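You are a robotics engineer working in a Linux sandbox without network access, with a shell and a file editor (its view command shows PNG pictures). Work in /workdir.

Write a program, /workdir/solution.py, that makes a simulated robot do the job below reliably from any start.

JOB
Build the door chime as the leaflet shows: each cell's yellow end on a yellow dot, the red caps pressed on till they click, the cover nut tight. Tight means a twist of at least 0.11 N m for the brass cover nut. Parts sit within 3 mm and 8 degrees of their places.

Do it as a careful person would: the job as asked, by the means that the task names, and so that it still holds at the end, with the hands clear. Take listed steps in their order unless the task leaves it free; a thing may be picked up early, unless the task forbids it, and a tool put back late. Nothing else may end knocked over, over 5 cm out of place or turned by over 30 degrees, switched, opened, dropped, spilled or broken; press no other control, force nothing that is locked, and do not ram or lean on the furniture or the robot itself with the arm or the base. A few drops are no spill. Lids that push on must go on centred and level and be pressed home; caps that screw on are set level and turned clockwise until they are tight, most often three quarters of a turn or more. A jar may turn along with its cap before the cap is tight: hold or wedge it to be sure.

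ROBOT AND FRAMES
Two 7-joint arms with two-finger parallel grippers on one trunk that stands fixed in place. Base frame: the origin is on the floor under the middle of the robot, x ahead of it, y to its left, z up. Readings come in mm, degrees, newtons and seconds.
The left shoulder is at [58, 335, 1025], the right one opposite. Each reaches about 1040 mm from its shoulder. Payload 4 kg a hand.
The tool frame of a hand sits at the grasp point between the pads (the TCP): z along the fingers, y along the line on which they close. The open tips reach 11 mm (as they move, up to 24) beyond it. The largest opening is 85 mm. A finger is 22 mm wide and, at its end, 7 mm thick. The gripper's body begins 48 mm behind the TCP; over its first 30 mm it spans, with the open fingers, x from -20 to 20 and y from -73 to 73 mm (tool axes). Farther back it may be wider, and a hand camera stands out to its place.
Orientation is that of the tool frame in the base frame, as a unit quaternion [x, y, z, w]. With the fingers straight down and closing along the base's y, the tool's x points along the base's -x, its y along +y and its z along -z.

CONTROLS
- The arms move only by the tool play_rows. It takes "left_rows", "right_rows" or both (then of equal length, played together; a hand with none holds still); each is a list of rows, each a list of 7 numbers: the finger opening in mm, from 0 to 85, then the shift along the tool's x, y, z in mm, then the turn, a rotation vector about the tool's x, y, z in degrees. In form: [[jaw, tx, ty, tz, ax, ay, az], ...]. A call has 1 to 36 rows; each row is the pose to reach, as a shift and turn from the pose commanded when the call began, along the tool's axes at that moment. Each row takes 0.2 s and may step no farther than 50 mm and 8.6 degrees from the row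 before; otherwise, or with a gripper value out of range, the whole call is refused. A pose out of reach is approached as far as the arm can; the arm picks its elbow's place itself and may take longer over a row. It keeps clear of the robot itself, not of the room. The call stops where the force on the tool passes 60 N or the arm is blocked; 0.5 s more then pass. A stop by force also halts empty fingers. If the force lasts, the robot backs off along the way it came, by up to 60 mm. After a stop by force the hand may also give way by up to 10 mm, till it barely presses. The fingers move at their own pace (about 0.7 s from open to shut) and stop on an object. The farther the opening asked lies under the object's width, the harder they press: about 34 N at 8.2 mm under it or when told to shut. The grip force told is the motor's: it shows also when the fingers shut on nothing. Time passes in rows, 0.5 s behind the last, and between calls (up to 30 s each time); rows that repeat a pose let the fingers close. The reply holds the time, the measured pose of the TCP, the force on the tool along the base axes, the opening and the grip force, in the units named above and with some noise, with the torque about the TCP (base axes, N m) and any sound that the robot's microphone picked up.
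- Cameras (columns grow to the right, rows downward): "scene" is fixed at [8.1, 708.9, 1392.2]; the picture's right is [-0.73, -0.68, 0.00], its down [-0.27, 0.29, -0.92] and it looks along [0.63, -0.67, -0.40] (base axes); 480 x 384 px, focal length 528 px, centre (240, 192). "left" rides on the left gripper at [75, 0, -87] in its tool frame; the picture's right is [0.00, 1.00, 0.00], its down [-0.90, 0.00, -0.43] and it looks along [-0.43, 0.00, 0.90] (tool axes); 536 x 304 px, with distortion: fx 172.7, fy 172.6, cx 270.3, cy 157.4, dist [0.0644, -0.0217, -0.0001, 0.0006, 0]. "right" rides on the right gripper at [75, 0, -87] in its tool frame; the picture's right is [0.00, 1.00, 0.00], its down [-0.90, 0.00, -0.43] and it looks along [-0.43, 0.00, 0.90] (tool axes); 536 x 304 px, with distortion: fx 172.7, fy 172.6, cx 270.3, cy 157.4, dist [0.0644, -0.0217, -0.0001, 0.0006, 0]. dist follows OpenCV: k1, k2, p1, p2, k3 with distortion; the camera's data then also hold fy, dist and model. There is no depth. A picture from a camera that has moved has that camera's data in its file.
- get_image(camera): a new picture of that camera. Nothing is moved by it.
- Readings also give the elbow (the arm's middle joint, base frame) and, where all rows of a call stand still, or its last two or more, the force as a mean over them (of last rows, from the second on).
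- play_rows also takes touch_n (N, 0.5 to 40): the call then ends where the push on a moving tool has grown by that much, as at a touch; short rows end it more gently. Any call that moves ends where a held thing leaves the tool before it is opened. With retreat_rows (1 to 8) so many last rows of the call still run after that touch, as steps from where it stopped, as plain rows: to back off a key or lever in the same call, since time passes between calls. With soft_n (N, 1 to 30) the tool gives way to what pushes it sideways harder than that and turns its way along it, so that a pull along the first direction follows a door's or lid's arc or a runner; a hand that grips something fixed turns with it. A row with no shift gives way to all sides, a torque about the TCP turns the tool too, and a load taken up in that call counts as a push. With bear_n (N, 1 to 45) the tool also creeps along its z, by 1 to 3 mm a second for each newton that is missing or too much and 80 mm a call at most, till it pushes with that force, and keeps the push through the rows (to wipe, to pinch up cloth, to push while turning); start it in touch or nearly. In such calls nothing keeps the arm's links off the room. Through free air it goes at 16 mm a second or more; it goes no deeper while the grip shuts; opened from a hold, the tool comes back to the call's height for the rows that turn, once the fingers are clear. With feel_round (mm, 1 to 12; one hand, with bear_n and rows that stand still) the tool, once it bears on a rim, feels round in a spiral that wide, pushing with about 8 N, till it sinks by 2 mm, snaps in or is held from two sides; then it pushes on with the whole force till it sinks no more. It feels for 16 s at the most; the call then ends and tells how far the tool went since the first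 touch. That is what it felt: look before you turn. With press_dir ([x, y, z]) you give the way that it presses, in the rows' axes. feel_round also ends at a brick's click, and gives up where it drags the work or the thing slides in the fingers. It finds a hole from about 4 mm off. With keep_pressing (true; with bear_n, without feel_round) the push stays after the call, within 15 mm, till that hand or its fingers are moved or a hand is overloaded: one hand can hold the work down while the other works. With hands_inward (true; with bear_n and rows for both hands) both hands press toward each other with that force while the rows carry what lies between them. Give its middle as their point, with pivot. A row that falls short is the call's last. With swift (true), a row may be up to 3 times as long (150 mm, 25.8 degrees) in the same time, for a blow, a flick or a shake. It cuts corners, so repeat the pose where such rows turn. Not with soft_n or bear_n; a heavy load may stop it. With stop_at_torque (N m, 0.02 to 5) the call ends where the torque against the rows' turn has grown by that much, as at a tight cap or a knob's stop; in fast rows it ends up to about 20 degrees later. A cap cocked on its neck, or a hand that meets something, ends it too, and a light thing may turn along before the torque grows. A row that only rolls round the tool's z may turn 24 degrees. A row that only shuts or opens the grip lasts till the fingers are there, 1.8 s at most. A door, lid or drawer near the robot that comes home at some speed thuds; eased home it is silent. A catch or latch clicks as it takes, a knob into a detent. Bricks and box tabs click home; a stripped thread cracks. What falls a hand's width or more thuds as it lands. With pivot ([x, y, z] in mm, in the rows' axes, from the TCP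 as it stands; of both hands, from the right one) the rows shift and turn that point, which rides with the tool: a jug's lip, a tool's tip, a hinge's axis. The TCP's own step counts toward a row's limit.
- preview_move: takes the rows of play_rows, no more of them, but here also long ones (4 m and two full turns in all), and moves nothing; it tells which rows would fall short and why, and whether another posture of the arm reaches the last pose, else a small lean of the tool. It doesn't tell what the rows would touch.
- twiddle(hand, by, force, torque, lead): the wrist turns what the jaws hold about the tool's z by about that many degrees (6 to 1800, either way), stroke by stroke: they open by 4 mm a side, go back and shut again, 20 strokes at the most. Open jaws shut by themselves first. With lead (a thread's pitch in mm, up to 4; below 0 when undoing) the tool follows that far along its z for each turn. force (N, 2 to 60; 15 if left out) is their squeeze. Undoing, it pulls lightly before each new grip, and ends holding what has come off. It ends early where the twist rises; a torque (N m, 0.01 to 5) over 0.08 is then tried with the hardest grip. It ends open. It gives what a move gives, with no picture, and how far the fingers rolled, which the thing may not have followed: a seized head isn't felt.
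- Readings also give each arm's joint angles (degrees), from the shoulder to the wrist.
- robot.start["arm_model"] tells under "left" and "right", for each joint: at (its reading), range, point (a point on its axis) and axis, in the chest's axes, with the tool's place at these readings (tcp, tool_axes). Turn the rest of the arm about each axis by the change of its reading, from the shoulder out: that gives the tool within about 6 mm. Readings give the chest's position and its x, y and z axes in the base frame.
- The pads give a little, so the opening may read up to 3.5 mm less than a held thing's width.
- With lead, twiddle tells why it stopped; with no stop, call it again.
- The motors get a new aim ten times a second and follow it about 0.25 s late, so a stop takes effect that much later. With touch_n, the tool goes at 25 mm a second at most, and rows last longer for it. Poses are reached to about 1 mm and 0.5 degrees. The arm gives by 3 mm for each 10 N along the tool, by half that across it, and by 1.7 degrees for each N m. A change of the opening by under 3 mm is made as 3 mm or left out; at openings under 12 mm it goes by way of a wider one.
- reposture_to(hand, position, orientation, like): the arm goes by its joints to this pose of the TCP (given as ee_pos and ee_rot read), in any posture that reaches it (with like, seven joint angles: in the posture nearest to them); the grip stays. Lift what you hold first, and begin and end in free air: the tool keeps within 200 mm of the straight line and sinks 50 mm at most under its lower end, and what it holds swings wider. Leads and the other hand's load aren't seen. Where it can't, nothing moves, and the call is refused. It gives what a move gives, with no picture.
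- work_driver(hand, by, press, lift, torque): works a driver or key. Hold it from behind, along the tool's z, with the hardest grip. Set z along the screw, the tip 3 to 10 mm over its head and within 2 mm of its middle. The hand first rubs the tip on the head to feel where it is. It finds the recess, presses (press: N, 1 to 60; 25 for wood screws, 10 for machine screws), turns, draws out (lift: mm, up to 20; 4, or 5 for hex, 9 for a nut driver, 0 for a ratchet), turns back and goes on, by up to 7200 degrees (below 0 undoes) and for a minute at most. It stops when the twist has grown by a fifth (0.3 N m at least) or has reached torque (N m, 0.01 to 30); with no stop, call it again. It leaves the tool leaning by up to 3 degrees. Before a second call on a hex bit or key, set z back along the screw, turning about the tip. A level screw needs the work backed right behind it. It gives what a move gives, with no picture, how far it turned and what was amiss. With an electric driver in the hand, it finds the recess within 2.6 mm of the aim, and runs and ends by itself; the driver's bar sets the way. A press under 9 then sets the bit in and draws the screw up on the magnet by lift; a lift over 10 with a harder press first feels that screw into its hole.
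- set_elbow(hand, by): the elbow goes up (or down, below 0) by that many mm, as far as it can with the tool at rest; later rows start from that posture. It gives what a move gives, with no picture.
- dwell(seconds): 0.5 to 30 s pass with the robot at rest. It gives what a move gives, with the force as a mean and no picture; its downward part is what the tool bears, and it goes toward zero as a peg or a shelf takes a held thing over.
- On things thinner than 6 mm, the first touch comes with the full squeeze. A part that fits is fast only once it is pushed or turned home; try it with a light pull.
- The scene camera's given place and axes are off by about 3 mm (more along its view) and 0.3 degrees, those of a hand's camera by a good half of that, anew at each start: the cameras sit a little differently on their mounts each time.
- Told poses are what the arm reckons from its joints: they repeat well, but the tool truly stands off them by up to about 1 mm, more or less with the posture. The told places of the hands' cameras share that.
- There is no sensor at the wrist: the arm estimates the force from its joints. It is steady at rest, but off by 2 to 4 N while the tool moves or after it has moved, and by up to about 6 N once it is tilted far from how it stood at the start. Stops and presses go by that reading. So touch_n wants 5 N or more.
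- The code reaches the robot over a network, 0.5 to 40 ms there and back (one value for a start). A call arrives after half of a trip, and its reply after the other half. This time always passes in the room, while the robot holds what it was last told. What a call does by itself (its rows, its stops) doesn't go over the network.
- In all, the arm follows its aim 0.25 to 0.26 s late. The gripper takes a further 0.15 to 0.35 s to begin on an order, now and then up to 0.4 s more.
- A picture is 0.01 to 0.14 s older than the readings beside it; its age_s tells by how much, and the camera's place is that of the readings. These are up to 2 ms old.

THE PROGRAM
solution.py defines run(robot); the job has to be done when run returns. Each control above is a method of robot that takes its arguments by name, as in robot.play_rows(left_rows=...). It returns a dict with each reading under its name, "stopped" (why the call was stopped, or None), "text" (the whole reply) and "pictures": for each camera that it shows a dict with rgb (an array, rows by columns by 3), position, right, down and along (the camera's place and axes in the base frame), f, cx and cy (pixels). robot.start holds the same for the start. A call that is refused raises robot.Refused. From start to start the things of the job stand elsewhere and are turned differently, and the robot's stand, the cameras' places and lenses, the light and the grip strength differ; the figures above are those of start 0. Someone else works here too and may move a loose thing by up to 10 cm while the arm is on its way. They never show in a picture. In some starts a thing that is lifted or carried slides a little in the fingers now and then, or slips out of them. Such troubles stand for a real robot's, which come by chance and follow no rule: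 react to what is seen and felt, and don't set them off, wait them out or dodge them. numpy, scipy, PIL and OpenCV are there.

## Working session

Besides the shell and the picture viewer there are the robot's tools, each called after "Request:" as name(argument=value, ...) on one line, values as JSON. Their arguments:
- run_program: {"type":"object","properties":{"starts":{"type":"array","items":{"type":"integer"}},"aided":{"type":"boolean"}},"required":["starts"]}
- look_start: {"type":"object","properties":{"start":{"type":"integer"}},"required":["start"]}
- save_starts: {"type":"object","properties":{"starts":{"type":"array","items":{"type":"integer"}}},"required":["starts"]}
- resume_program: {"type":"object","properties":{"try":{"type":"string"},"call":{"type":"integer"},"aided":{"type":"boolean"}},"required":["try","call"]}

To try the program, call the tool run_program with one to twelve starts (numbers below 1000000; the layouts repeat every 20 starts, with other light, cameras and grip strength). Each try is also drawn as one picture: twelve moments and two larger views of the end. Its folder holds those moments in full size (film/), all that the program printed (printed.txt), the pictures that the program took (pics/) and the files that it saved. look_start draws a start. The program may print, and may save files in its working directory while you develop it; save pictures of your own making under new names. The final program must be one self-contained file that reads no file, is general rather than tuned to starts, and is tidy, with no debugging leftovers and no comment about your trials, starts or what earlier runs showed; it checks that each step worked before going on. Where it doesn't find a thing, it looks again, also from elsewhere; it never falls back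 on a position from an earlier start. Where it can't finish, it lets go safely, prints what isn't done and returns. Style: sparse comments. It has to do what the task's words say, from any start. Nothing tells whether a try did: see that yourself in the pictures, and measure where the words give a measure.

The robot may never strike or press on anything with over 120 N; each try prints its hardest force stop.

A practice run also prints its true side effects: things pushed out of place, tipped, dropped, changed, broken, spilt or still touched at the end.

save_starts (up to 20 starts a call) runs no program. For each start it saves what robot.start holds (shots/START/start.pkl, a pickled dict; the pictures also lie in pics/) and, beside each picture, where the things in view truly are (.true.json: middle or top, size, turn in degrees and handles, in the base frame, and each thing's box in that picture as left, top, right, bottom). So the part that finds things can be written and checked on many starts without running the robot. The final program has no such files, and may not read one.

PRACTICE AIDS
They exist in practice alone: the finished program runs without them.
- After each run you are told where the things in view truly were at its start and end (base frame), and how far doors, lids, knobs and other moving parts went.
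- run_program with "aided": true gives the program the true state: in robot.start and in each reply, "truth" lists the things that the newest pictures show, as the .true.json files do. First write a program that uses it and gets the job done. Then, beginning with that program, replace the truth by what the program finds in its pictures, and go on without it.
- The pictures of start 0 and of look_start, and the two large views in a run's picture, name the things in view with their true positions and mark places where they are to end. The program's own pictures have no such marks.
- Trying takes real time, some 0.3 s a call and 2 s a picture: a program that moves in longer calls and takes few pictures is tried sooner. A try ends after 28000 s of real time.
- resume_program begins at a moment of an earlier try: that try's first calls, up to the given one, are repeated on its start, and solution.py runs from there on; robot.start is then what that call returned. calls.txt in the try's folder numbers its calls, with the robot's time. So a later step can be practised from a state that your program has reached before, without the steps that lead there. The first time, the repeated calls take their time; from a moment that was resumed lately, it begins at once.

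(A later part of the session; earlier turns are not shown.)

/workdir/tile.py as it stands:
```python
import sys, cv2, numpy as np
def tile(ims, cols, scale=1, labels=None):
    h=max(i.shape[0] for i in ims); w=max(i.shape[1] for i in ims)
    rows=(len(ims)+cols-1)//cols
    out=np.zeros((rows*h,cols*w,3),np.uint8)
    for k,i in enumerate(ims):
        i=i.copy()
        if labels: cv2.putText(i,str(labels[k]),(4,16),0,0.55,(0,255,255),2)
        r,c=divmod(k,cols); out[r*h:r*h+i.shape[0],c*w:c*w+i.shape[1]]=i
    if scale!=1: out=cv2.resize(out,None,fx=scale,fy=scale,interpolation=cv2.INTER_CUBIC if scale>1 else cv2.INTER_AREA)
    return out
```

```bash
cd /workdir; grep -v -E "^\[.*\]     [lr] at|view " runs/008_start3/log.txt | cut -c1-190 | sed -n '1,400p' | grep -v "^left\|^right\|^chest" | head -230
```

```text
[  23 c13] mount right [2.23 0.5  3.4  0.03 0.22 0.09] [472.5  -85.27 904.9   -0.    -0.   -90.  ] [0.9553264604810997, 1.0, 0.9636963696369637, 0.9583333333333334]
[  23 c13] dots [[0.0, 0.41832078993320465], [0.2857667915523052, 0.0], [0.0, 0.5659742951393127], [0.38835262320935726, 0.0]]
[  61 c35] mount left [ 1.45 -0.62 -2.63  0.1  -0.05 -0.04] [473.17 -86.12 904.9   -0.    -0.   -90.36] [0.9716312056737588, 0.9844357976653697, 0.9395017793594306, 0.9178571428571428]
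[  76 c44] leaflet -634 -514 100
[  76 c44] leaflet -342 90 100
[  78 c44] stock cover [([673.0, -334.0], [0.9, 0.9])]
[  82 c44] stock long bar [([488.0, -328.0], [0.9, 0.8])]
[  86 c44] stock short bar [([437.0, -322.0], [0.9])]
[  90 c44] stock clamp [([389.0, -326.0], [0.9, 0.9])]
[  90 c44] stock coil [([558.0, -273.0], [0.6, 0.5, 0.4, 0.6])]
[  91 c44] stock cell [([525.0, 82.0], [0.7, 0.7, 0.7, 0.9]), ([527.0, 216.0], [0.9, 0.7, 0.8]), ([525.0, 126.0], [0.5, 0.7, 0.8, 0.8]), ([527.0, 171.0], [0.9, 0.8, 0.7])]
[  91 c44] stock cap [([426.0, 69.0], [1.0, 1.0, 1.0]), ([364.0, -102.0], [1.0, 0.9, 1.0]), ([416.0, 153.0], [0.9, 1.0]), ([382.0, 143.0], [0.9, 0.9])]
[  91 c44] stock grommet [([384.0, 75.0], [1.0, 1.0, 1.0]), ([485.0, 271.0], [1.0, 1.0, 1.0]), ([369.0, 26.0], [1.0, 1.0]), ([443.0, 215.0], [1.0, 1.0]), ([774.0, 397.0], [0.5])]
[  92 c44] stock nut [([550.0, -381.0], [0.9, 0.6, 0.8])]
[  92 c44] plan cell left 0.01 [-167.37   54.34    5.  ] [ 0.   0.  27.5  0.   0.   0. ]
[ 107 c46] seen [-0.6  -0.46 -0.   -0.    0.    0.74] [0.8307692307692308]
[ 109 c49] open [ 0.42 -0.66 -0.   -0.    0.   -2.5 ] 0.76 [0.18 0.08 0.   0.   0.   0.31]
[ 111 c51] gripped [ 0.3  -0.67 -0.    0.    0.   -0.86] 0.8 [0.19 0.15 0.   0.   0.   0.41] G [-0.55  1.14 28.    0.    0.23  1.08]
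[ 116 c54] held [-0.06  0.24 -2.38 -0.12  0.33  0.17] 0.87 33 [0.94 0.17 1.34 0.97 1.56 0.37]
[ 116 c54] chime [-0.03 -0.17  0.05 -0.   -0.    0.01] 0.87 266 [0.1  0.11 0.18 0.   0.   0.03]
[ 119 c56] over [-0.15 -0.13 12.09  0.23 -0.12 -0.33]
[ 121 c57] down [ 0.43 -0.15  3.68  0.23 -0.12 -0.1 ]
[ 152 c59] felt [ 0.66  3.74 -3.02 -0.57  0.34  0.01]
[ 155 c62] placed cell [-0.43  3.9  -0.    0.   -0.   -0.5 ] 0.77
[ 156 c62] plan cell left 86.01 [-212.24   54.61    5.  ] [ 0.   0.  27.5  0.   0.   0. ]
[ 158 c64] seen [-0.78 -0.29  0.   -0.   -0.   -0.36] [0.8461538461538461]
[ 161 c67] open [ 0.08 -0.16 -0.   -0.    0.   -1.04] 0.63 [0.16 0.1  0.   0.   0.   0.35]
[ 164 c69] gripped [-0.21 -0.44 -0.    0.    0.   -0.26] 0.89 [0.17 0.18 0.   0.   0.   0.51] G [ 0.36  0.38 27.7  -0.12  0.23  0.25]
[ 176 c73] held [ 0.74  0.84 -1.66 -0.41 -0.39 -0.26] 0.67 24 [1.02 0.2  1.35 0.97 1.83 0.48]
[ 176 c73] chime [-3.48  1.45 -0.04  0.    0.    0.61] 0.82 240 [0.08 0.13 0.19 0.   0.   0.04]
[ 179 c75] over [-0.4   0.68 11.89  0.06  0.3   0.05]
[ 181 c76] down [0.2  0.03 1.9  0.06 0.3  0.05]
[ 215 c78] felt [ 1.85 -0.52 -3.48  0.05 -0.16 -0.07]
[ 219 c81] placed cell [-0.13  1.62 -0.   -0.    0.   -0.57] 0.39
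[ 219 c81] plan cell left 80.02 [-257.17   55.16    5.  ] [ 0.   0.  27.5  0.   0.   0. ]
[ 225 c84] seen [-1.48 -0.56 -0.    0.    0.    1.1 ] [0.8461538461538461]
[ 228 c87] open [ 0.13 -0.87 -0.    0.    0.   -1.82] 0.71 [0.2  0.09 0.   0.   0.   0.32]
[ 231 c89] gripped [ 0.12 -0.48 -0.    0.    0.   -0.03] 0.94 [0.17 0.19 0.   0.   0.   0.57] G [-0.41  0.24 27.6   0.12  0.23  0.03]
[ 236 c92] held [-0.05 -0.18 -2.52  0.08  1.26 -0.57] 0.89 33 [0.93 0.19 1.35 0.97 1.56 0.41]
[ 236 c92] chime [-4.22  0.97 -0.02  0.    0.    0.05] 0.96 271 [0.06 0.17 0.23 0.   0.   0.03]
[ 239 c94] over [-0.31  0.15 11.33  0.31 -0.11  0.05]
[ 241 c95] down [ 0.02 -0.55  2.02 -0.03  0.    0.05]
[ 279 c97] felt [-0.88 -3.75 -2.66 -0.38 -0.8  -0.63]
[ 283 c100] placed cell [-0.35 -3.55 -0.   -0.    0.   -0.78] 0.54
[ 284 c100] plan cell left 86.76 [-302.1   55.     5. ] [ 0.   0.  27.5  0.   0.   0. ]
[ 287 c102] seen [-1.5  -0.43 -0.    0.    0.    1.81] [0.7846153846153846]
[ 290 c105] open [ 0.19 -0.57 -0.    0.    0.   -1.66] 0.55 [0.14 0.12 0.   0.   0.   0.4 ]
[ 292 c107] gripped [ 0.45 -0.36 -0.    0.    0.    0.14] 0.94 [0.16 0.22 0.   0.   0.   0.61] G [-0.77  0.56 27.8  -0.23  0.   -0.08]
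[ 304 c111] held [-0.11  0.94 -1.82 -0.46  0.66 -0.04] 0.44 15 [1.08 0.24 1.37 0.98 2.11 0.59]
[ 304 c111] chime [-1.06  0.37 -0.11  0.    0.    0.03] 0.87 248 [0.06 0.17 0.22 0.   0.   0.04]
[ 307 c113] over [-0.   -0.2  11.02 -0.12  0.09  0.02]
[ 310 c114] down [-0.19  0.57  3.51 -0.12  0.2   0.02]
[ 347 c116] felt [ 2.33  1.86 -2.72  0.92  0.32  0.7 ]
[ 352 c119] placed cell [ 2.24  3.46 -0.   -0.   -0.    2.39] 0.36
[ 352 c119] plan clamp right 60.22 [240.57 -83.72  12.  ] [  1.67  -0.    26.21   6.28  -0.   179.89]
[ 360 c122] seen [ 8.81 -0.09 -0.   -0.   -0.   -0.01] [0.9846153846153847]
[ 360 c122] plan clamp right 56.22 [231.83 -82.61  12.  ] [  1.67  -0.    26.21   6.28  -0.   179.89]
[ 363 c124] seen [ 0.29  0.17  0.   -0.   -0.    0.02] [0.9945652173913043]
[ 365 c127] open [-0.32 -0.35 -0.   -0.    0.   -0.07] 0.93 [0.07 0.04 0.   0.   0.   0.05]
[ 368 c129] gripped [-0.21  0.08 -0.   -0.    0.   -0.07] 0.97 [0.07 0.04 0.   0.   0.   0.05] G [  2.03  -0.23  26.6    5.87  -0.16 179.74]
[ 374 c132] held [ 0.15  0.38 -0.57 -0.28  0.46 -0.21] 0.78 131 [0.14 0.14 0.73 0.92 0.45 0.05]
[ 374 c132] chime [ 0.82 -2.34 -0.1  -0.   -0.    1.72] 0.98 195 [0.11 0.07 0.36 0.   0.   0.05]
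[ 377 c134] over [ 0.4  -0.4  11.01  0.08 -0.19  0.  ]
[ 380 c135] down [-0.06 -0.13 -0.58  0.24 -0.2  -0.  ]
[ 384 c138] placed clamp [ 0.11  0.45  0.   -0.    0.   -0.24] 0.93
[ 384 c138] plan coil right 125.73 [188.55  86.98  -0.  ] [  0.     0.    40.58   0.     0.   180.  ]
[ 389 c140] seen [-4.14 -3.92 -0.    0.   -0.   90.22] [0.45323741007194246]
[ 389 c140] plan coil right 128.73 [193.01  83.42  -0.  ] [  0.     0.    40.58   0.     0.   180.  ]
[ 393 c142] seen [-3.69  3.38  0.   -0.    0.   90.65] [0.6458333333333334]
[ 393 c142] plan coil right 125.71 [188.88  86.23  -0.  ] [ 0.    0.   40.58  0.    0.    0.  ]
[ 398 c144] seen [  3.58  -0.96  -0.     0.    -0.   -89.25] [0.4473684210526316]
[ 398 c144] plan coil right 128.38 [188.49  82.55  -0.  ] [  0.     0.    40.58   0.     0.   180.  ]
[ 403 c146] seen [ -0.47  -3.77   0.    -0.     0.   -90.79] [0.6301369863013698]
[ 403 c146] plan coil right 125.71 [188.32  86.35  -0.  ] [ 0.    0.   40.58  0.    0.    0.  ]
[ 407 c148] seen [  4.49  -3.18  -0.     0.    -0.   -90.61] [0.43448275862068964]
[ 407 c148] plan coil right 128.73 [185.87  81.42  -0.  ] [  0.     0.    40.58   0.     0.   180.  ]
[ 411 c150] seen [ 3.53  3.97  0.   -0.    0.   91.52] [0.56]
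[ 411 c150] plan coil right 125.68 [188.8   85.85  -0.  ] [ 0.    0.   40.58  0.    0.    0.  ]
[ 416 c152] seen [ -1.02   0.03   0.    -0.    -0.   178.41] [0.3959731543624161]
[ 419 c155] open [-1.65  0.16 -0.    0.    0.   -0.32] 0.37 [0.15 0.09 0.   0.   0.   0.37]
[ 422 c157] gripped [-2.    1.35  0.   -0.   -0.   -0.91] 0.46 [0.14 0.2  0.   0.   0.   0.47] G [ 2.   -1.05 40.5  -0.11  0.01  0.93]
[ 435 c161] held [ 0.21 -0.22  1.58  0.02 -2.77  0.56] 0.37 42 [0.71 0.31 0.93 0.58 1.96 0.65]
[ 435 c161] chime [ 0.4  -2.21  0.05 -0.    0.    1.81] 0.89 236 [0.14 0.1  0.2  0.   0.   0.03]
[ 438 c163] over [-0.29 -0.17 10.06 -0.07 -0.03  0.12]
[ 441 c164] down [-0.51  0.44  8.75 -0.07 -0.02  0.12]
[ 448 c166] felt [-0.37  0.96  2.25 -0.09 -0.94  0.01]
[ 452 c169] placed coil [1.53 0.56 0.   0.   0.   0.79] 0.44
[ 452 c169] plan grommet right 0.0 [-160.13  -88.52    0.  ] [ 0.   0.  25.5  0.   0.   0. ]
[ 455 c171] seen [-0.07  0.25  0.   -0.    0.    0.  ] [1.0]
[ 457 c173] bench -0.0
[ 458 c175] open [ 0.12 -0.06  0.   -0.    0.    0.  ] 0.88 [0.14 0.16 0.   0.   0.   0.  ]
[ 463 c177] gripped [ 0.11 -0.83  0.   -0.   -0.    0.  ] 1.0 [0.22 0.44 0.   0.   0.   0.  ] G [ 0.46  0.51 24.5   0.    0.   -0.34]
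[ 469 c180] held [ 0.65 -0.06  0.    0.   -0.    0.  ] 0.85 11 [0.21 0.35 0.   0.   0.   0.  ]
[ 469 c180] chime [-0.95 -1.33 -0.13 -0.    0.    2.2 ] 0.93 297 [0.07 0.03 0.19 0.   0.   0.02]
[ 472 c182] over [ 0.38  0.2  24.12 -0.34  0.12 -0.02]
[ 475 c183] down [ 0.17  0.11 20.42 -0.34  0.12 -0.02]
[ 487 c185] felt [-1.33 -0.04 -0.18  0.23  0.11  0.1 ]
[ 490 c188] placed grommet [-0.73  0.22  0.   -0.    0.    0.  ] 0.86
[ 490 c188] plan grommet right 0.0 [-300.41  -29.99    0.  ] [ 0.   0.  25.5  0.   0.   0. ]
[ 493 c190] seen [-1.61  0.67  0.   -0.    0.    0.  ] [1.0]
[ 495 c192] bench -0.0
[ 497 c194] open [0.18 0.15 0.   0.   0.   0.  ] 0.88 [0.14 0.15 0.   0.   0.   0.  ]
[ 500 c196] gripped [-0.04 -0.18  0.   -0.   -0.    0.  ] 1.0 [0.22 0.56 0.   0.   0.   0.  ] G [ 0.71  0.36 24.4   0.   -0.23  0.23]
[ 509 c199] held [ 0.2   0.09  0.   -0.   -0.    0.  ] 0.83 10 [0.26 0.4  0.   0.   0.   0.  ]
[ 509 c199] chime [-1.22 -1.42 -0.08 -0.    0.    2.29] 0.93 292 [0.09 0.03 0.17 0.   0.   0.02]
[ 512 c201] over [-0.18 -0.07 24.17 -0.12  0.12 -0.11]
[ 515 c202] down [ 0.   -0.18 20.07 -0.12  0.12 -0.11]
[ 528 c204] felt [-0.97  0.06 -0.02  0.21 -0.69 -0.11]
[ 531 c207] placed grommet [-0.83  0.3   0.   -0.    0.    0.  ] 0.86
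[ 531 c207] plan grommet right 0.0 [-111.03 -103.97    0.  ] [ 0.   0.  25.5  0.   0.   0. ]
[ 534 c209] seen [ 0.11  0.24  0.    0.    0.   -0.  ] [1.0]
[ 536 c211] bench -0.0
[ 538 c213] open [-0.34  0.09  0.   -0.    0.   -0.  ] 0.88 [0.14 0.15 0.   0.   0.   0.  ]
[ 542 c215] gripped [-0.29 -0.09  0.    0.   -0.   -0.  ] 0.91 [0.2  0.52 0.   0.   0.   0.  ] G [ 0.33  0.39 25.3  -0.23 -0.23 -0.34]
[ 548 c218] held [ 0.81 -0.06  0.    0.    0.    0.  ] 0.91 10 [0.21 0.36 0.   0.   0.   0.  ]
[ 548 c218] chime [-1.1   0.6  -0.12  0.   -0.    1.97] 0.75 135 [0.12 0.31 0.27 0.   0.   0.07]
[ 552 c220] over [ 0.52 -0.17 24.11  0.11  0.23  0.1 ]
[ 555 c221] down [ 0.2  -0.36 21.81  0.11 -0.11 -0.01]
[ 581 c223] felt [-3.3  -0.67 -0.08  0.1  -0.69 -0.01]
[ 585 c226] placed grommet [-2.79 -0.56  0.    0.    0.    0.  ] 0.75
[ 585 c226] plan grommet left 4.5 [-357.51   12.76    0.  ] [ 0.   0.  25.5  0.   0.  15. ]
[ 591 c229] seen [-1.05 -0.66  0.    0.    0.    0.  ] [1.0]
[ 594 c231] bench 0.1
[ 595 c233] open [-0.12  0.06  0.    0.    0.    0.  ] 0.84 [0.15 0.17 0.   0.   0.   0.  ]
[ 599 c235] gripped [ 0.   0.1  0.  -0.  -0.   0. ] 1.0 [0.2  0.53 0.   0.   0.   0.  ] G [ 0.14  0.19 24.9   0.23 -0.03 -0.3 ]
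[ 607 c238] held [ 0.36 -0.17  0.    0.    0.    0.  ] 0.75 9 [0.23 0.4  0.   0.   0.   0.  ]
[ 607 c238] chime [ 0.19  0.25  0.09 -0.   -0.    0.73] 0.42 76 [0.16 0.32 0.29 0.   0.   0.13]
[ 611 c240] over [ 0.26 -0.15 25.1   0.12 -0.31 -0.26]
[ 617 c241] down [ 0.14  0.15  0.    0.   -0.31 -0.38]
[ 622 c244] placed grommet [ 0.27 -0.21  0.    0.    0.   -0.  ] 0.93
[ 622 c244] plan long bar right 154.36 [242.74  15.29  12.  ] [  5.4   -0.    24.36  20.38  -0.   178.84]
[ 629 c247] seen [-0.65 -0.49 -0.    0.   -0.    0.05] [0.8884615384615384]
[ 631 c250] open [-0.03 -0.2  -0.    0.   -0.    0.02] 0.9 [0.04 0.04 0.   0.   0.   0.04]
[ 635 c252] gripped [ 0.04  0.74 -0.   -0.   -0.   -0.04] 0.82 [0.05 0.05 0.   0.   0.   0.04] G [  5.45  -0.21  24.1   20.65  -0.06 178.69]
[ 643 c255] held [ 0.18 -0.07 -0.16  0.03  0.05 -0.15] 0.87 210 [0.05 0.06 0.2  0.91 0.13 0.04]
[ 643 c255] chime [ 0.02 -0.54  0.25 -0.    0.    0.06] 0.3 21 [0.7  0.44 0.44 0.   0.   0.2 ]
[ 647 c257] over [ 3.41  0.29 13.41  0.02 -0.02  0.22]
[ 651 c258] down [ 2.71  0.39 11.32  0.02 -0.02  0.22]
[ 726 c260] felt [ 0.73 -4.71 -1.16  0.26  0.46  0.85]
[ 731 c263] placed long bar [-0.98  4.73 -0.    0.   -0.    0.78] 0.85
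[ 731 c263] plan short bar right 150.35 [236.83 -35.14  12.  ] [  5.4   -0.    24.36  20.38  -0.   178.84]
[ 734 c265] seen [-0.33 -0.34  0.    0.   -0.   -0.04] [0.8925233644859814]
[ 736 c268] open [ 0.08 -0.09 -0.   -0.   -0.    0.01] 0.88 [0.06 0.04 0.   0.   0.   0.06]
[ 739 c270] gripped [-0.05 -0.4   0.    0.   -0.   -0.05] 0.85 [0.07 0.06 0.   0.   0.   0.06] G [   5.45   -0.33   24.6   -20.51   -0.32 -178.75]
[ 754 c274] held [ 0.55 -1.03 -0.11  0.1  -0.12  0.08] 0.79 147 [0.19 0.07 0.36 0.88 0.24 0.06]
[ 754 c274] chime [ 0.01 -0.31  0.    0.   -0.   -0.04] 0.06 1 [0.7  0.5  0.5  0.   0.   0.19]
[ 758 c276] over [ 3.63 -0.09 14.05  0.18 -0.11 -0.08]
[ 762 c277] down [ 2.99  0.09 11.32  0.2  -0.11  0.08]
[ 801 c279] felt [-1.14  5.03 -0.58  0.67  0.63  0.59]
[ 807 c282] placed short bar [ 2.64  1.89 -0.    0.    0.   -3.72] 0.16
[ 808 c282] plan cap right 58.48 [-237.8   -57.95   -0.  ] [-1.67  0.   26.21  0.   -4.    0.  ]
[ 818 c285] seen [-0.45  0.99  0.    0.   -0.    0.  ] [1.0]
[ 820 c287] bench -0.11
[ 821 c289] open [-0.07 -0.33 -0.   -0.    0.    0.  ] 0.89 [0.16 0.14 0.   0.   0.   0.  ]
[ 824 c291] gripped [ 0.05 -0.97  0.    0.    0.   -0.  ] 0.94 [0.17 0.31 0.   0.   0.   0.  ] G [-1.37  0.24 25.21 -0.   -4.13 -0.23]
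[ 830 c294] held [-0.12 -0.01  0.   -0.    0.    0.  ] 0.94 16 [0.16 0.24 0.   0.   0.   0.  ]
[ 830 c294] chime [ 1.   -0.01 -0.29  0.   -0.    0.54] 0.28 61 [0.13 0.62 0.26 0.   0.   0.11]
[ 833 c296] over [ 1.76  0.24 10.89 -0.11  0.23  0.24]
[ 838 c297] down [ 1.15 -0.26  7.92  0.01  0.11  0.23]
[ 870 c299] felt [ 2.66 -0.65 -0.31  0.01  0.11  0.23]
[ 886 c302] placed cap [ 2.75 -0.46  0.    0.    0.   -0.  ] 0.86
[ 886 c302] plan cap right 58.48 [  17.04 -108.67   -0.  ] [-1.67  0.   26.21  0.   -4.    0.  ]
[ 890 c304] seen [-0.39 -0.08  0.   -0.    0.   -0.  ] [0.9629629629629629]
[ 892 c306] bench 0.09
[ 893 c308] open [ 0.05  0.19  0.    0.    0.   -0.  ] 0.82 [0.16 0.14 0.   0.   0.   0.  ]
[ 896 c310] gripped [ 0.02  0.35 -0.    0.   -0.    0.  ] 0.94 [0.17 0.3  0.   0.   0.   0.  ] G [-1.65  0.24 25.81 -0.   -4.01 -0.  ]
[ 902 c313] held [ 0.28 -0.02  0.   -0.    0.    0.  ] 0.82 14 [0.21 0.28 0.   0.   0.   0.  ]
[ 902 c313] chime [ 0.74 -1.39 -0.22  0.   -0.    0.6 ] 0.54 104 [0.1  0.1  0.25 0.   0.   0.09]
[ 905 c315] over [ 0.01 -0.27 10.63 -0.03  0.   -0.13]
[ 910 c316] down [-0.05 -0.17  8.33 -0.03  0.   -0.13]
[ 946 c318] felt [-4.29  0.77  2.01 -0.37 -0.34 -0.12]
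[ 951 c321] placed cap [-3.04  0.34  0.   -0.    0.   -0.  ] 1.0
[ 951 c321] plan cap right 58.48 [-228.41  -91.11    0.  ] [ 1.67  0.   26.21  0.    4.    0.  ]
[ 955 c323] seen [-0.4   0.23  0.    0.    0.    0.  ] [1.0]
[ 957 c325] bench -0.01
[ 959 c327] open [-0.21  0.14  0.   -0.    0.    0.  ] 0.82 [0.14 0.13 0.   0.   0.   0.  ]
[ 961 c329] gripped [-0.17  0.34  0.   -0.    0.   -0.  ] 0.83 [0.16 0.31 0.   0.   0.   0.  ] G [ 2.05  0.47 25.71  0.    4.01  0.  ]
[ 968 c332] held [ 0.34  0.18  0.   -0.    0.    0.  ] 0.89 16 [0.16 0.26 0.   0.   0.   0.  ]
[ 968 c332] chime [ 1.01 -3.45 -0.8   0.   -0.    0.77] 0.73 128 [0.12 0.29 0.28 0.   0.   0.06]
[ 972 c334] over [-1.21 -0.   10.63  0.02 -0.    0.27]
[ 977 c335] down [-1.2   0.3   7.72  0.02 -0.    0.27]
[1005 c337] felt [-2.61  0.12  2.11  0.13 -0.46  0.27]
[1010 c340] placed cap [-1.31  0.48  0.    0.    0.    0.  ] 0.96
[1010 c340] plan cap right 58.48 [-153.78  -46.44   -0.  ] [ 1.67  0.   26.21  0.    4.    0.  ]
[1013 c342] seen [ 0.01  0.21  0.    0.    0.   -0.  ] [1.0]
[1015 c344] bench -0.01
[1017 c346] open [-0.13  0.44  0.   -0.    0.   -0.  ] 0.82 [0.14 0.14 0.   0.   0.   0.  ]
[1019 c348] gripped [-0.13 -0.34  0.    0.    0.   -0.  ] 0.79 [0.15 0.3  0.   0.   0.   0.  ] G [ 2.06  0.52 25.91 -0.    4.24 -0.23]
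[1026 c351] held [-0.03  0.07  0.    0.    0.   -0.  ] 0.89 16 [0.16 0.26 0.   0.   0.   0.  ]
[1026 c351] chime [ 0.72 -2.96 -0.77  0.   -0.    0.7 ] 0.76 138 [0.12 0.29 0.29 0.   0.   0.07]
[1030 c353] over [-0.66 -0.51 10.54  0.03 -0.23 -0.01]
[1034 c354] down [-0.39 -0.41  8.25  0.03 -0.11 -0.01]
[1057 c356] felt [-2.41 -0.89  1.69  0.25 -0.34 -0.  ]
[1063 c359] placed cap [-1.25 -0.36  0.   -0.    0.   -0.  ] 0.93
[1083 c362] pressed -1.4
[1114 c366] pressed -0.5
[1138 c370] pressed -0.6
[1163 c374] pressed -0.7
[1167 c375] plan cover right 5.97 [249.13 200.93   0.  ] [-5.    0.   64.72  0.    0.    0.  ]
[1172 c377] seen [ 0.33  0.06 -0.    0.   -0.   -0.  ] [0.9583333333333334]
[1175 c380] open [ 0.1   0.1  -0.    0.   -0.   -0.02] 0.93 [0.01 0.03 0.   0.   0.   0.02]
[1178 c382] gripped [-0.07 -0.15  0.    0.    0.   -0.01] 0.95 [0.01 0.04 0.   0.   0.   0.02] G [-4.37  0.46 65.3   0.32 -0.   -0.03]
[1186 c385] held [-0.42  0.21  0.06  0.13  0.02 -0.04] 0.95 867 [0.06 0.06 0.07 0.07 0.09 0.02]
[1186 c385] chime [0. 0. 0. 0. 0. 0.] 0.0 0 [0.7 0.7 0.5 0.  0.  0.2]
[1191 c387] over [-0.09  0.47 19.56 -0.27  0.11 -0.17]
[1197 c388] down [ 0.31  0.56 16.96  0.05 -0.06 -0.33]
[1265 c390] felt [ 4.9   0.6  -1.24 -0.03  1.65  0.15]
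[1270 c393] placed cover [4.07 0.69 0.   0.   0.   0.18] 0.96
[1270 c393] plan nut right 121.0 [295.77  78.14  -0.  ] [  0.     0.    27.86   0.     0.   -30.  ]
[1274 c395] seen [ 0.51 -0.13 -0.    0.    0.    0.  ] [0.7222222222222222]
[1276 c397] bench -0.46
[1277 c399] open [ 0.17  0.01  0.   -0.   -0.    0.  ] 0.7 [0.12 0.13 0.   0.   0.   0.  ]
[1280 c401] gripped [-0.04 -0.11  0.   -0.   -0.   -0.  ] 0.72 [0.13 0.21 0.   0.   0.   0.  ] G [ 0.03  0.08 24.76 -0.08 -0.14 -0.13]
[1285 c404] held [ 0.09 -0.15  0.    0.   -0.    0.  ] 0.78 36 [0.12 0.19 0.   0.   0.   0.  ]
[1285 c404] chime [0. 0. 0. 0. 0. 0.] 0.0 0 [0.7 0.7 0.5 0.  0.  0.2]
[1366 c407] 
fingers rolled: 310.0
strokes: 2
stopped: the grip shut on nothing
[1389 c408] t angles: [31.2, -10.9, 27.8, 100.9, 4.7, 89.0, 153.6]
fingers rolled: 0.0
strokes: 0
stopped: the jaws are shut, and hold nothing
```

View /workdir/runs/008_start3/film.png

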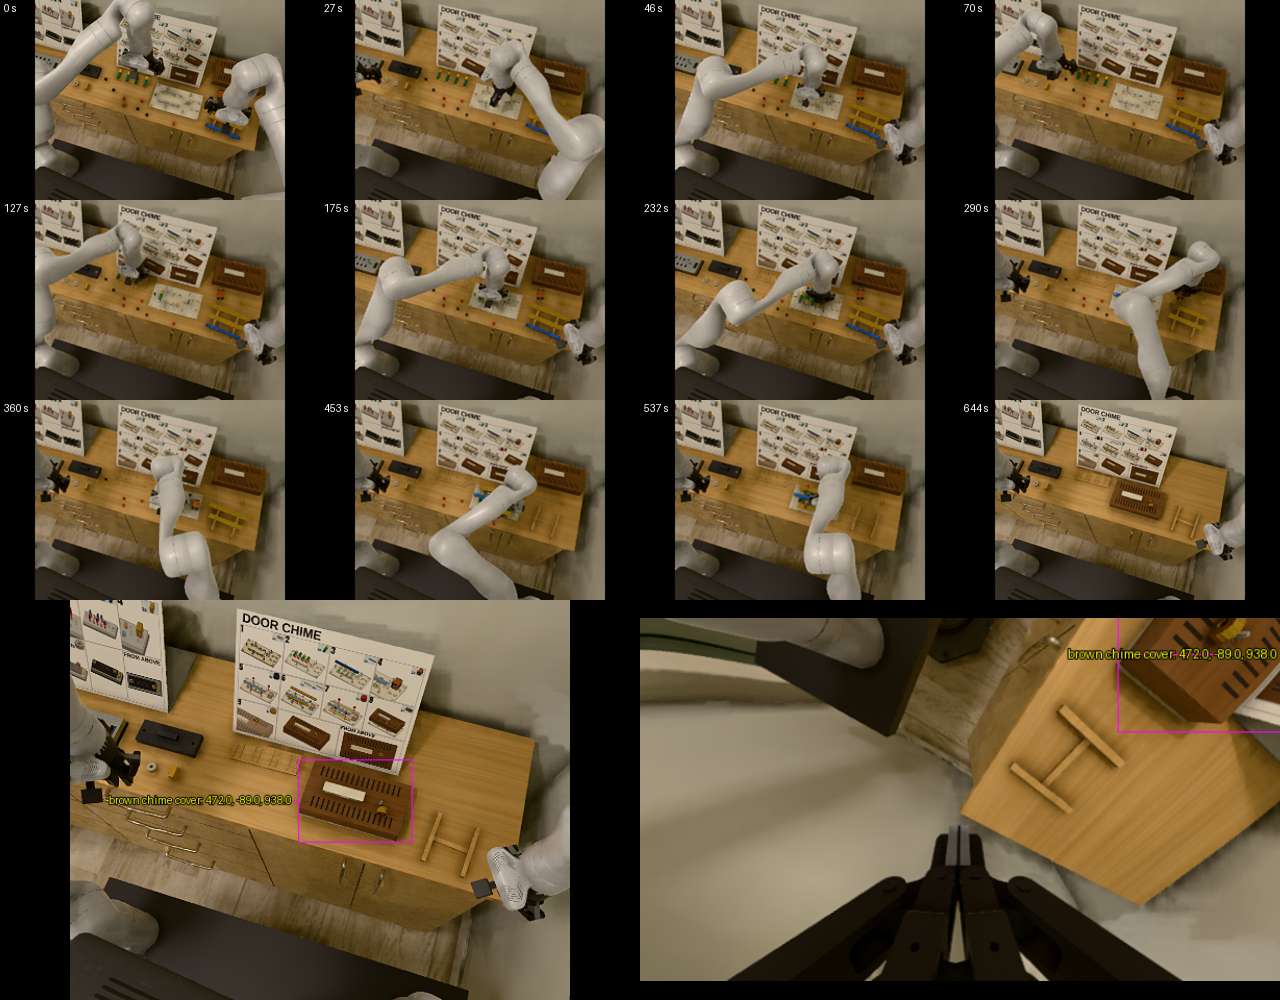

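```bash
cd /workdir; f=runs/008_start3/log.txt; short(){ sed -e 's/stopped in row [0-9]* ([a-z]* hand)://; s/  */ /g' | cut -c1-330; }; for r in '5[0-9]' '13[45]' '17[67]' '18[3-6]' '29[7-9]' '36[0-2]' '40[5-7]'; do grep -E "c$r\]     [lr] at" $f | short; echo; done; grep "offer" $f | tr '\n' ' ' | sed 's/\[[^]]*\]//g; s/  */ /g'; tail -3 runs/008_start3/calls.txt | cut -c1-300
```

```text
[ 111 c50] l at [-168.55 51.78 33. ] yaw 1 tilt 0.2 err [-0.34 -0.12 0.75] F [-1.7 0.49 3.6 ] gap 14.4 25.3 j7 143.9 
[ 113 c52] l at [-167.65 51.79 44.4 ] yaw 1 tilt 0.2 err [ 0.73 -0.06 -0.23] F [ 0.1 0.5 -0.2] gap 14.4 25.0 j7 144.7 
[ 116 c53] l at [-73.52 -0.22 57.3 ] yaw 1 tilt 0.3 err [-0.38 0.33 0.31] F [0.49 0.8 1.2 ] gap 14.0 25.5 j7 133.6 
[ 118 c55] l at [-73.32 -0.42 55. ] yaw 1 tilt 0.4 err [-0.45 0.42 -0.41] F [-0.4 -0.4 1. ] gap 14.0 26.2 j7 133.2 
[ 119 c56] l at [-72.71 -1.02 53.5 ] yaw 0 tilt 0.4 err [ 0.15 -0.17 0.59] F [0.1 0.5 1.8] gap 14.0 25.6 j7 133.4 
[ 121 c57] l at [-72.72 -0.42 45.1 ] yaw 0 tilt 0.4 err [0.15 0.43 6.69] F [ 0.6 -0.2 2.7] gap 14.0 25.6 j7 133.1 {'touch_n': 7} TOUCH
[ 152 c59] l at [-76.62 -0.24 38.4 ] yaw 1 tilt 0.5 err [-3.9 0.18 -6.7 ] F [ 3.65 -7.68 10.1 ] gap 14.0 25.1 j7 133.2 {'bear_n': 12, 'feel_round': 3} the left tool went since the first touch: [0.3, 4.1, -6.8]

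[ 377 c134] r at [-31.07 -2.9 64.1 ] yaw -88 tilt 3.5 err [-0.22 -0.34 -0.98] F [-0.8 0.3 0.4] gap 14.0 30.3 j7 87.7 
[ 380 c135] r at [-30.87 -2.7 52.5 ] yaw -88 tilt 3.5 err [-0.02 -0.14 2.42] F [ 0.8 -0.1 4.6] gap 14.0 31.5 j7 88.3 {'touch_n': 7} 

[ 462 c176] r at [-160.07 -88.01 24.5 ] yaw -0 tilt 0.0 err [ 0.41 0.64 -0.25] F [ 0.2 -0.8 3.4] gap 10.8 20.3 j7 144.4 

[ 475 c183] r at [-59.28 42.1 58.8 ] yaw 2 tilt 0.4 err [-0.12 0.17 23.42] F [ 1.1 0.7 -0.4] gap 10.8 19.8 j7 163.2 {'touch_n': 7} TOUCH
[ 487 c185] r at [-59.08 40.6 38.2 ] yaw 2 tilt 0.3 err [ 0.2 -1.5 -20.6] F [1.4 1.6 0.4] gap 13.6 37.3 j7 164.7 {'bear_n': 12, 'feel_round': 3} the right tool went since the first touch: [-1.4, -0.1, -20.6] | it sank and bears again, or is held from two sides; the commanded pose is now the measured one
[ 489 c186] r at [-59.08 40.6 38.2 ] yaw 2 tilt 0.3 err [0. 0. 0.] F [ 0.8 1.5 -0.4] gap 18.4 0.0 j7 164.7 

[ 838 c297] r at [-55.98 44.2 61.2 ] yaw 0 tilt 4.0 err [ 0.26 0.57 10.99] F [ 0. -0.6 -0.3] gap 13.6 27.0 j7 163.8 {'touch_n': 7} TOUCH
[ 870 c299] r at [-55.58 46.3 53.1 ] yaw 0 tilt 4.0 err [ 0.4 2.1 -8.1] F [ 0.1 -0.5 0.3] gap 13.6 27.0 j7 164.5 {'bear_n': 12, 'feel_round': 3} the right tool went since the first touch: [2.0, -0.5, -8.1] | it sank and bears again, or is held from two sides; the commanded pose is now the measured one

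[1065 c360] r at [-56.88 45. 75.7 ] yaw 0 tilt 0.3 err [-0.88 -0. -0.3 ] F [-1.2 -1. -0.2] gap 0.0 30.3 j7 165.5 
[1068 c361] r at [-55.48 45.6 63.6 ] yaw -0 tilt 0.3 err [0.52 0.6 2.6 ] F [-1.6 0.1 3.6] gap 0.0 26.5 j7 166.2 {'touch_n': 7} 
[1083 c362] r at [-55.38 47.1 62.6 ] yaw -0 tilt 1.3 err [ 0.1 1.5 -1. ] F [ 3.4 -5.8 39.8] gap 0.0 27.0 j7 166.7 {'bear_n': 40} 

[1287 c405] r at [58.53 -0.19 87. ] yaw -0 tilt 0.2 err [ 0.61 -0.22 0.24] F [-1.1 -0.2 -1.9] gap 22.4 36.4 j7 168.2 
[1291 c406] r at [58.53 -0.49 83.6 ] yaw -0 tilt 0.2 err [ 0.61 -0.52 11.84] F [-0.9 0.2 -0.4] gap 22.4 35.7 j7 168.4 {'touch_n': 7} TOUCH
[1366 c407] r at [58.63 0.91 83.3 ] yaw -130 tilt 0.1 err [ 0.71 0.88 11.54] F [-2. -0.7 -0.3] gap 0.0 29.4 j7 57.7 fingers rolled: 310.0 | strokes: 2 | stopped: the grip shut on nothing

 view 22 left offer cell view 28 left offer cell view 34 left offer cell view 40 left offer cell view 47 right offer clamp view 58 right offer coil view 64 right offer grommet view 70 right offer grommet view 76 right offer grommet view 82 left offer grommet view 87 right offer long bar view 93 right offer short bar view 99 right offer cap view 105 right offer cap view 111 right offer cap view 117 right offer cap view 123 right offer cover view 129 right offer nut view 130 right offer nut 409 641.2 s play_rows
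410 641.2 s get_image
411 644.1 s play_rows
```

```bash
cd /workdir; python3 t6.py 008_start3 0.9 4 22 47 58 64 76 82 87 93 99 111 123 129 130 131 88 94
```

```text
Traceback (most recent call last):
  File "/workdir/t6.py", line 21, in <module>
    cv2.imwrite('mine/o.png',tile([draw(load(run,n),sc=sc,mask=False) for n in ns],cols,1,ns))
                                        ~~~~^^^^^^^
  File "/workdir/t6.py", line 7, in load
    d=pickle.load(open(glob.glob(f'runs/{run}*')[0]+f'/v{n:03d}.pkl','rb')); p=d['picture']; p['rgb']=cv2.imdecode(np.frombuffer(p['rgb'],np.uint8),1)
                  ~~~~^^^^^^^^^^^^^^^^^^^^^^^^^^^^^^^^^^^^^^^^^^^^^^^^^^^^
FileNotFoundError: [Errno 2] No such file or directory: 'runs/008_start3/v131.pkl'
```

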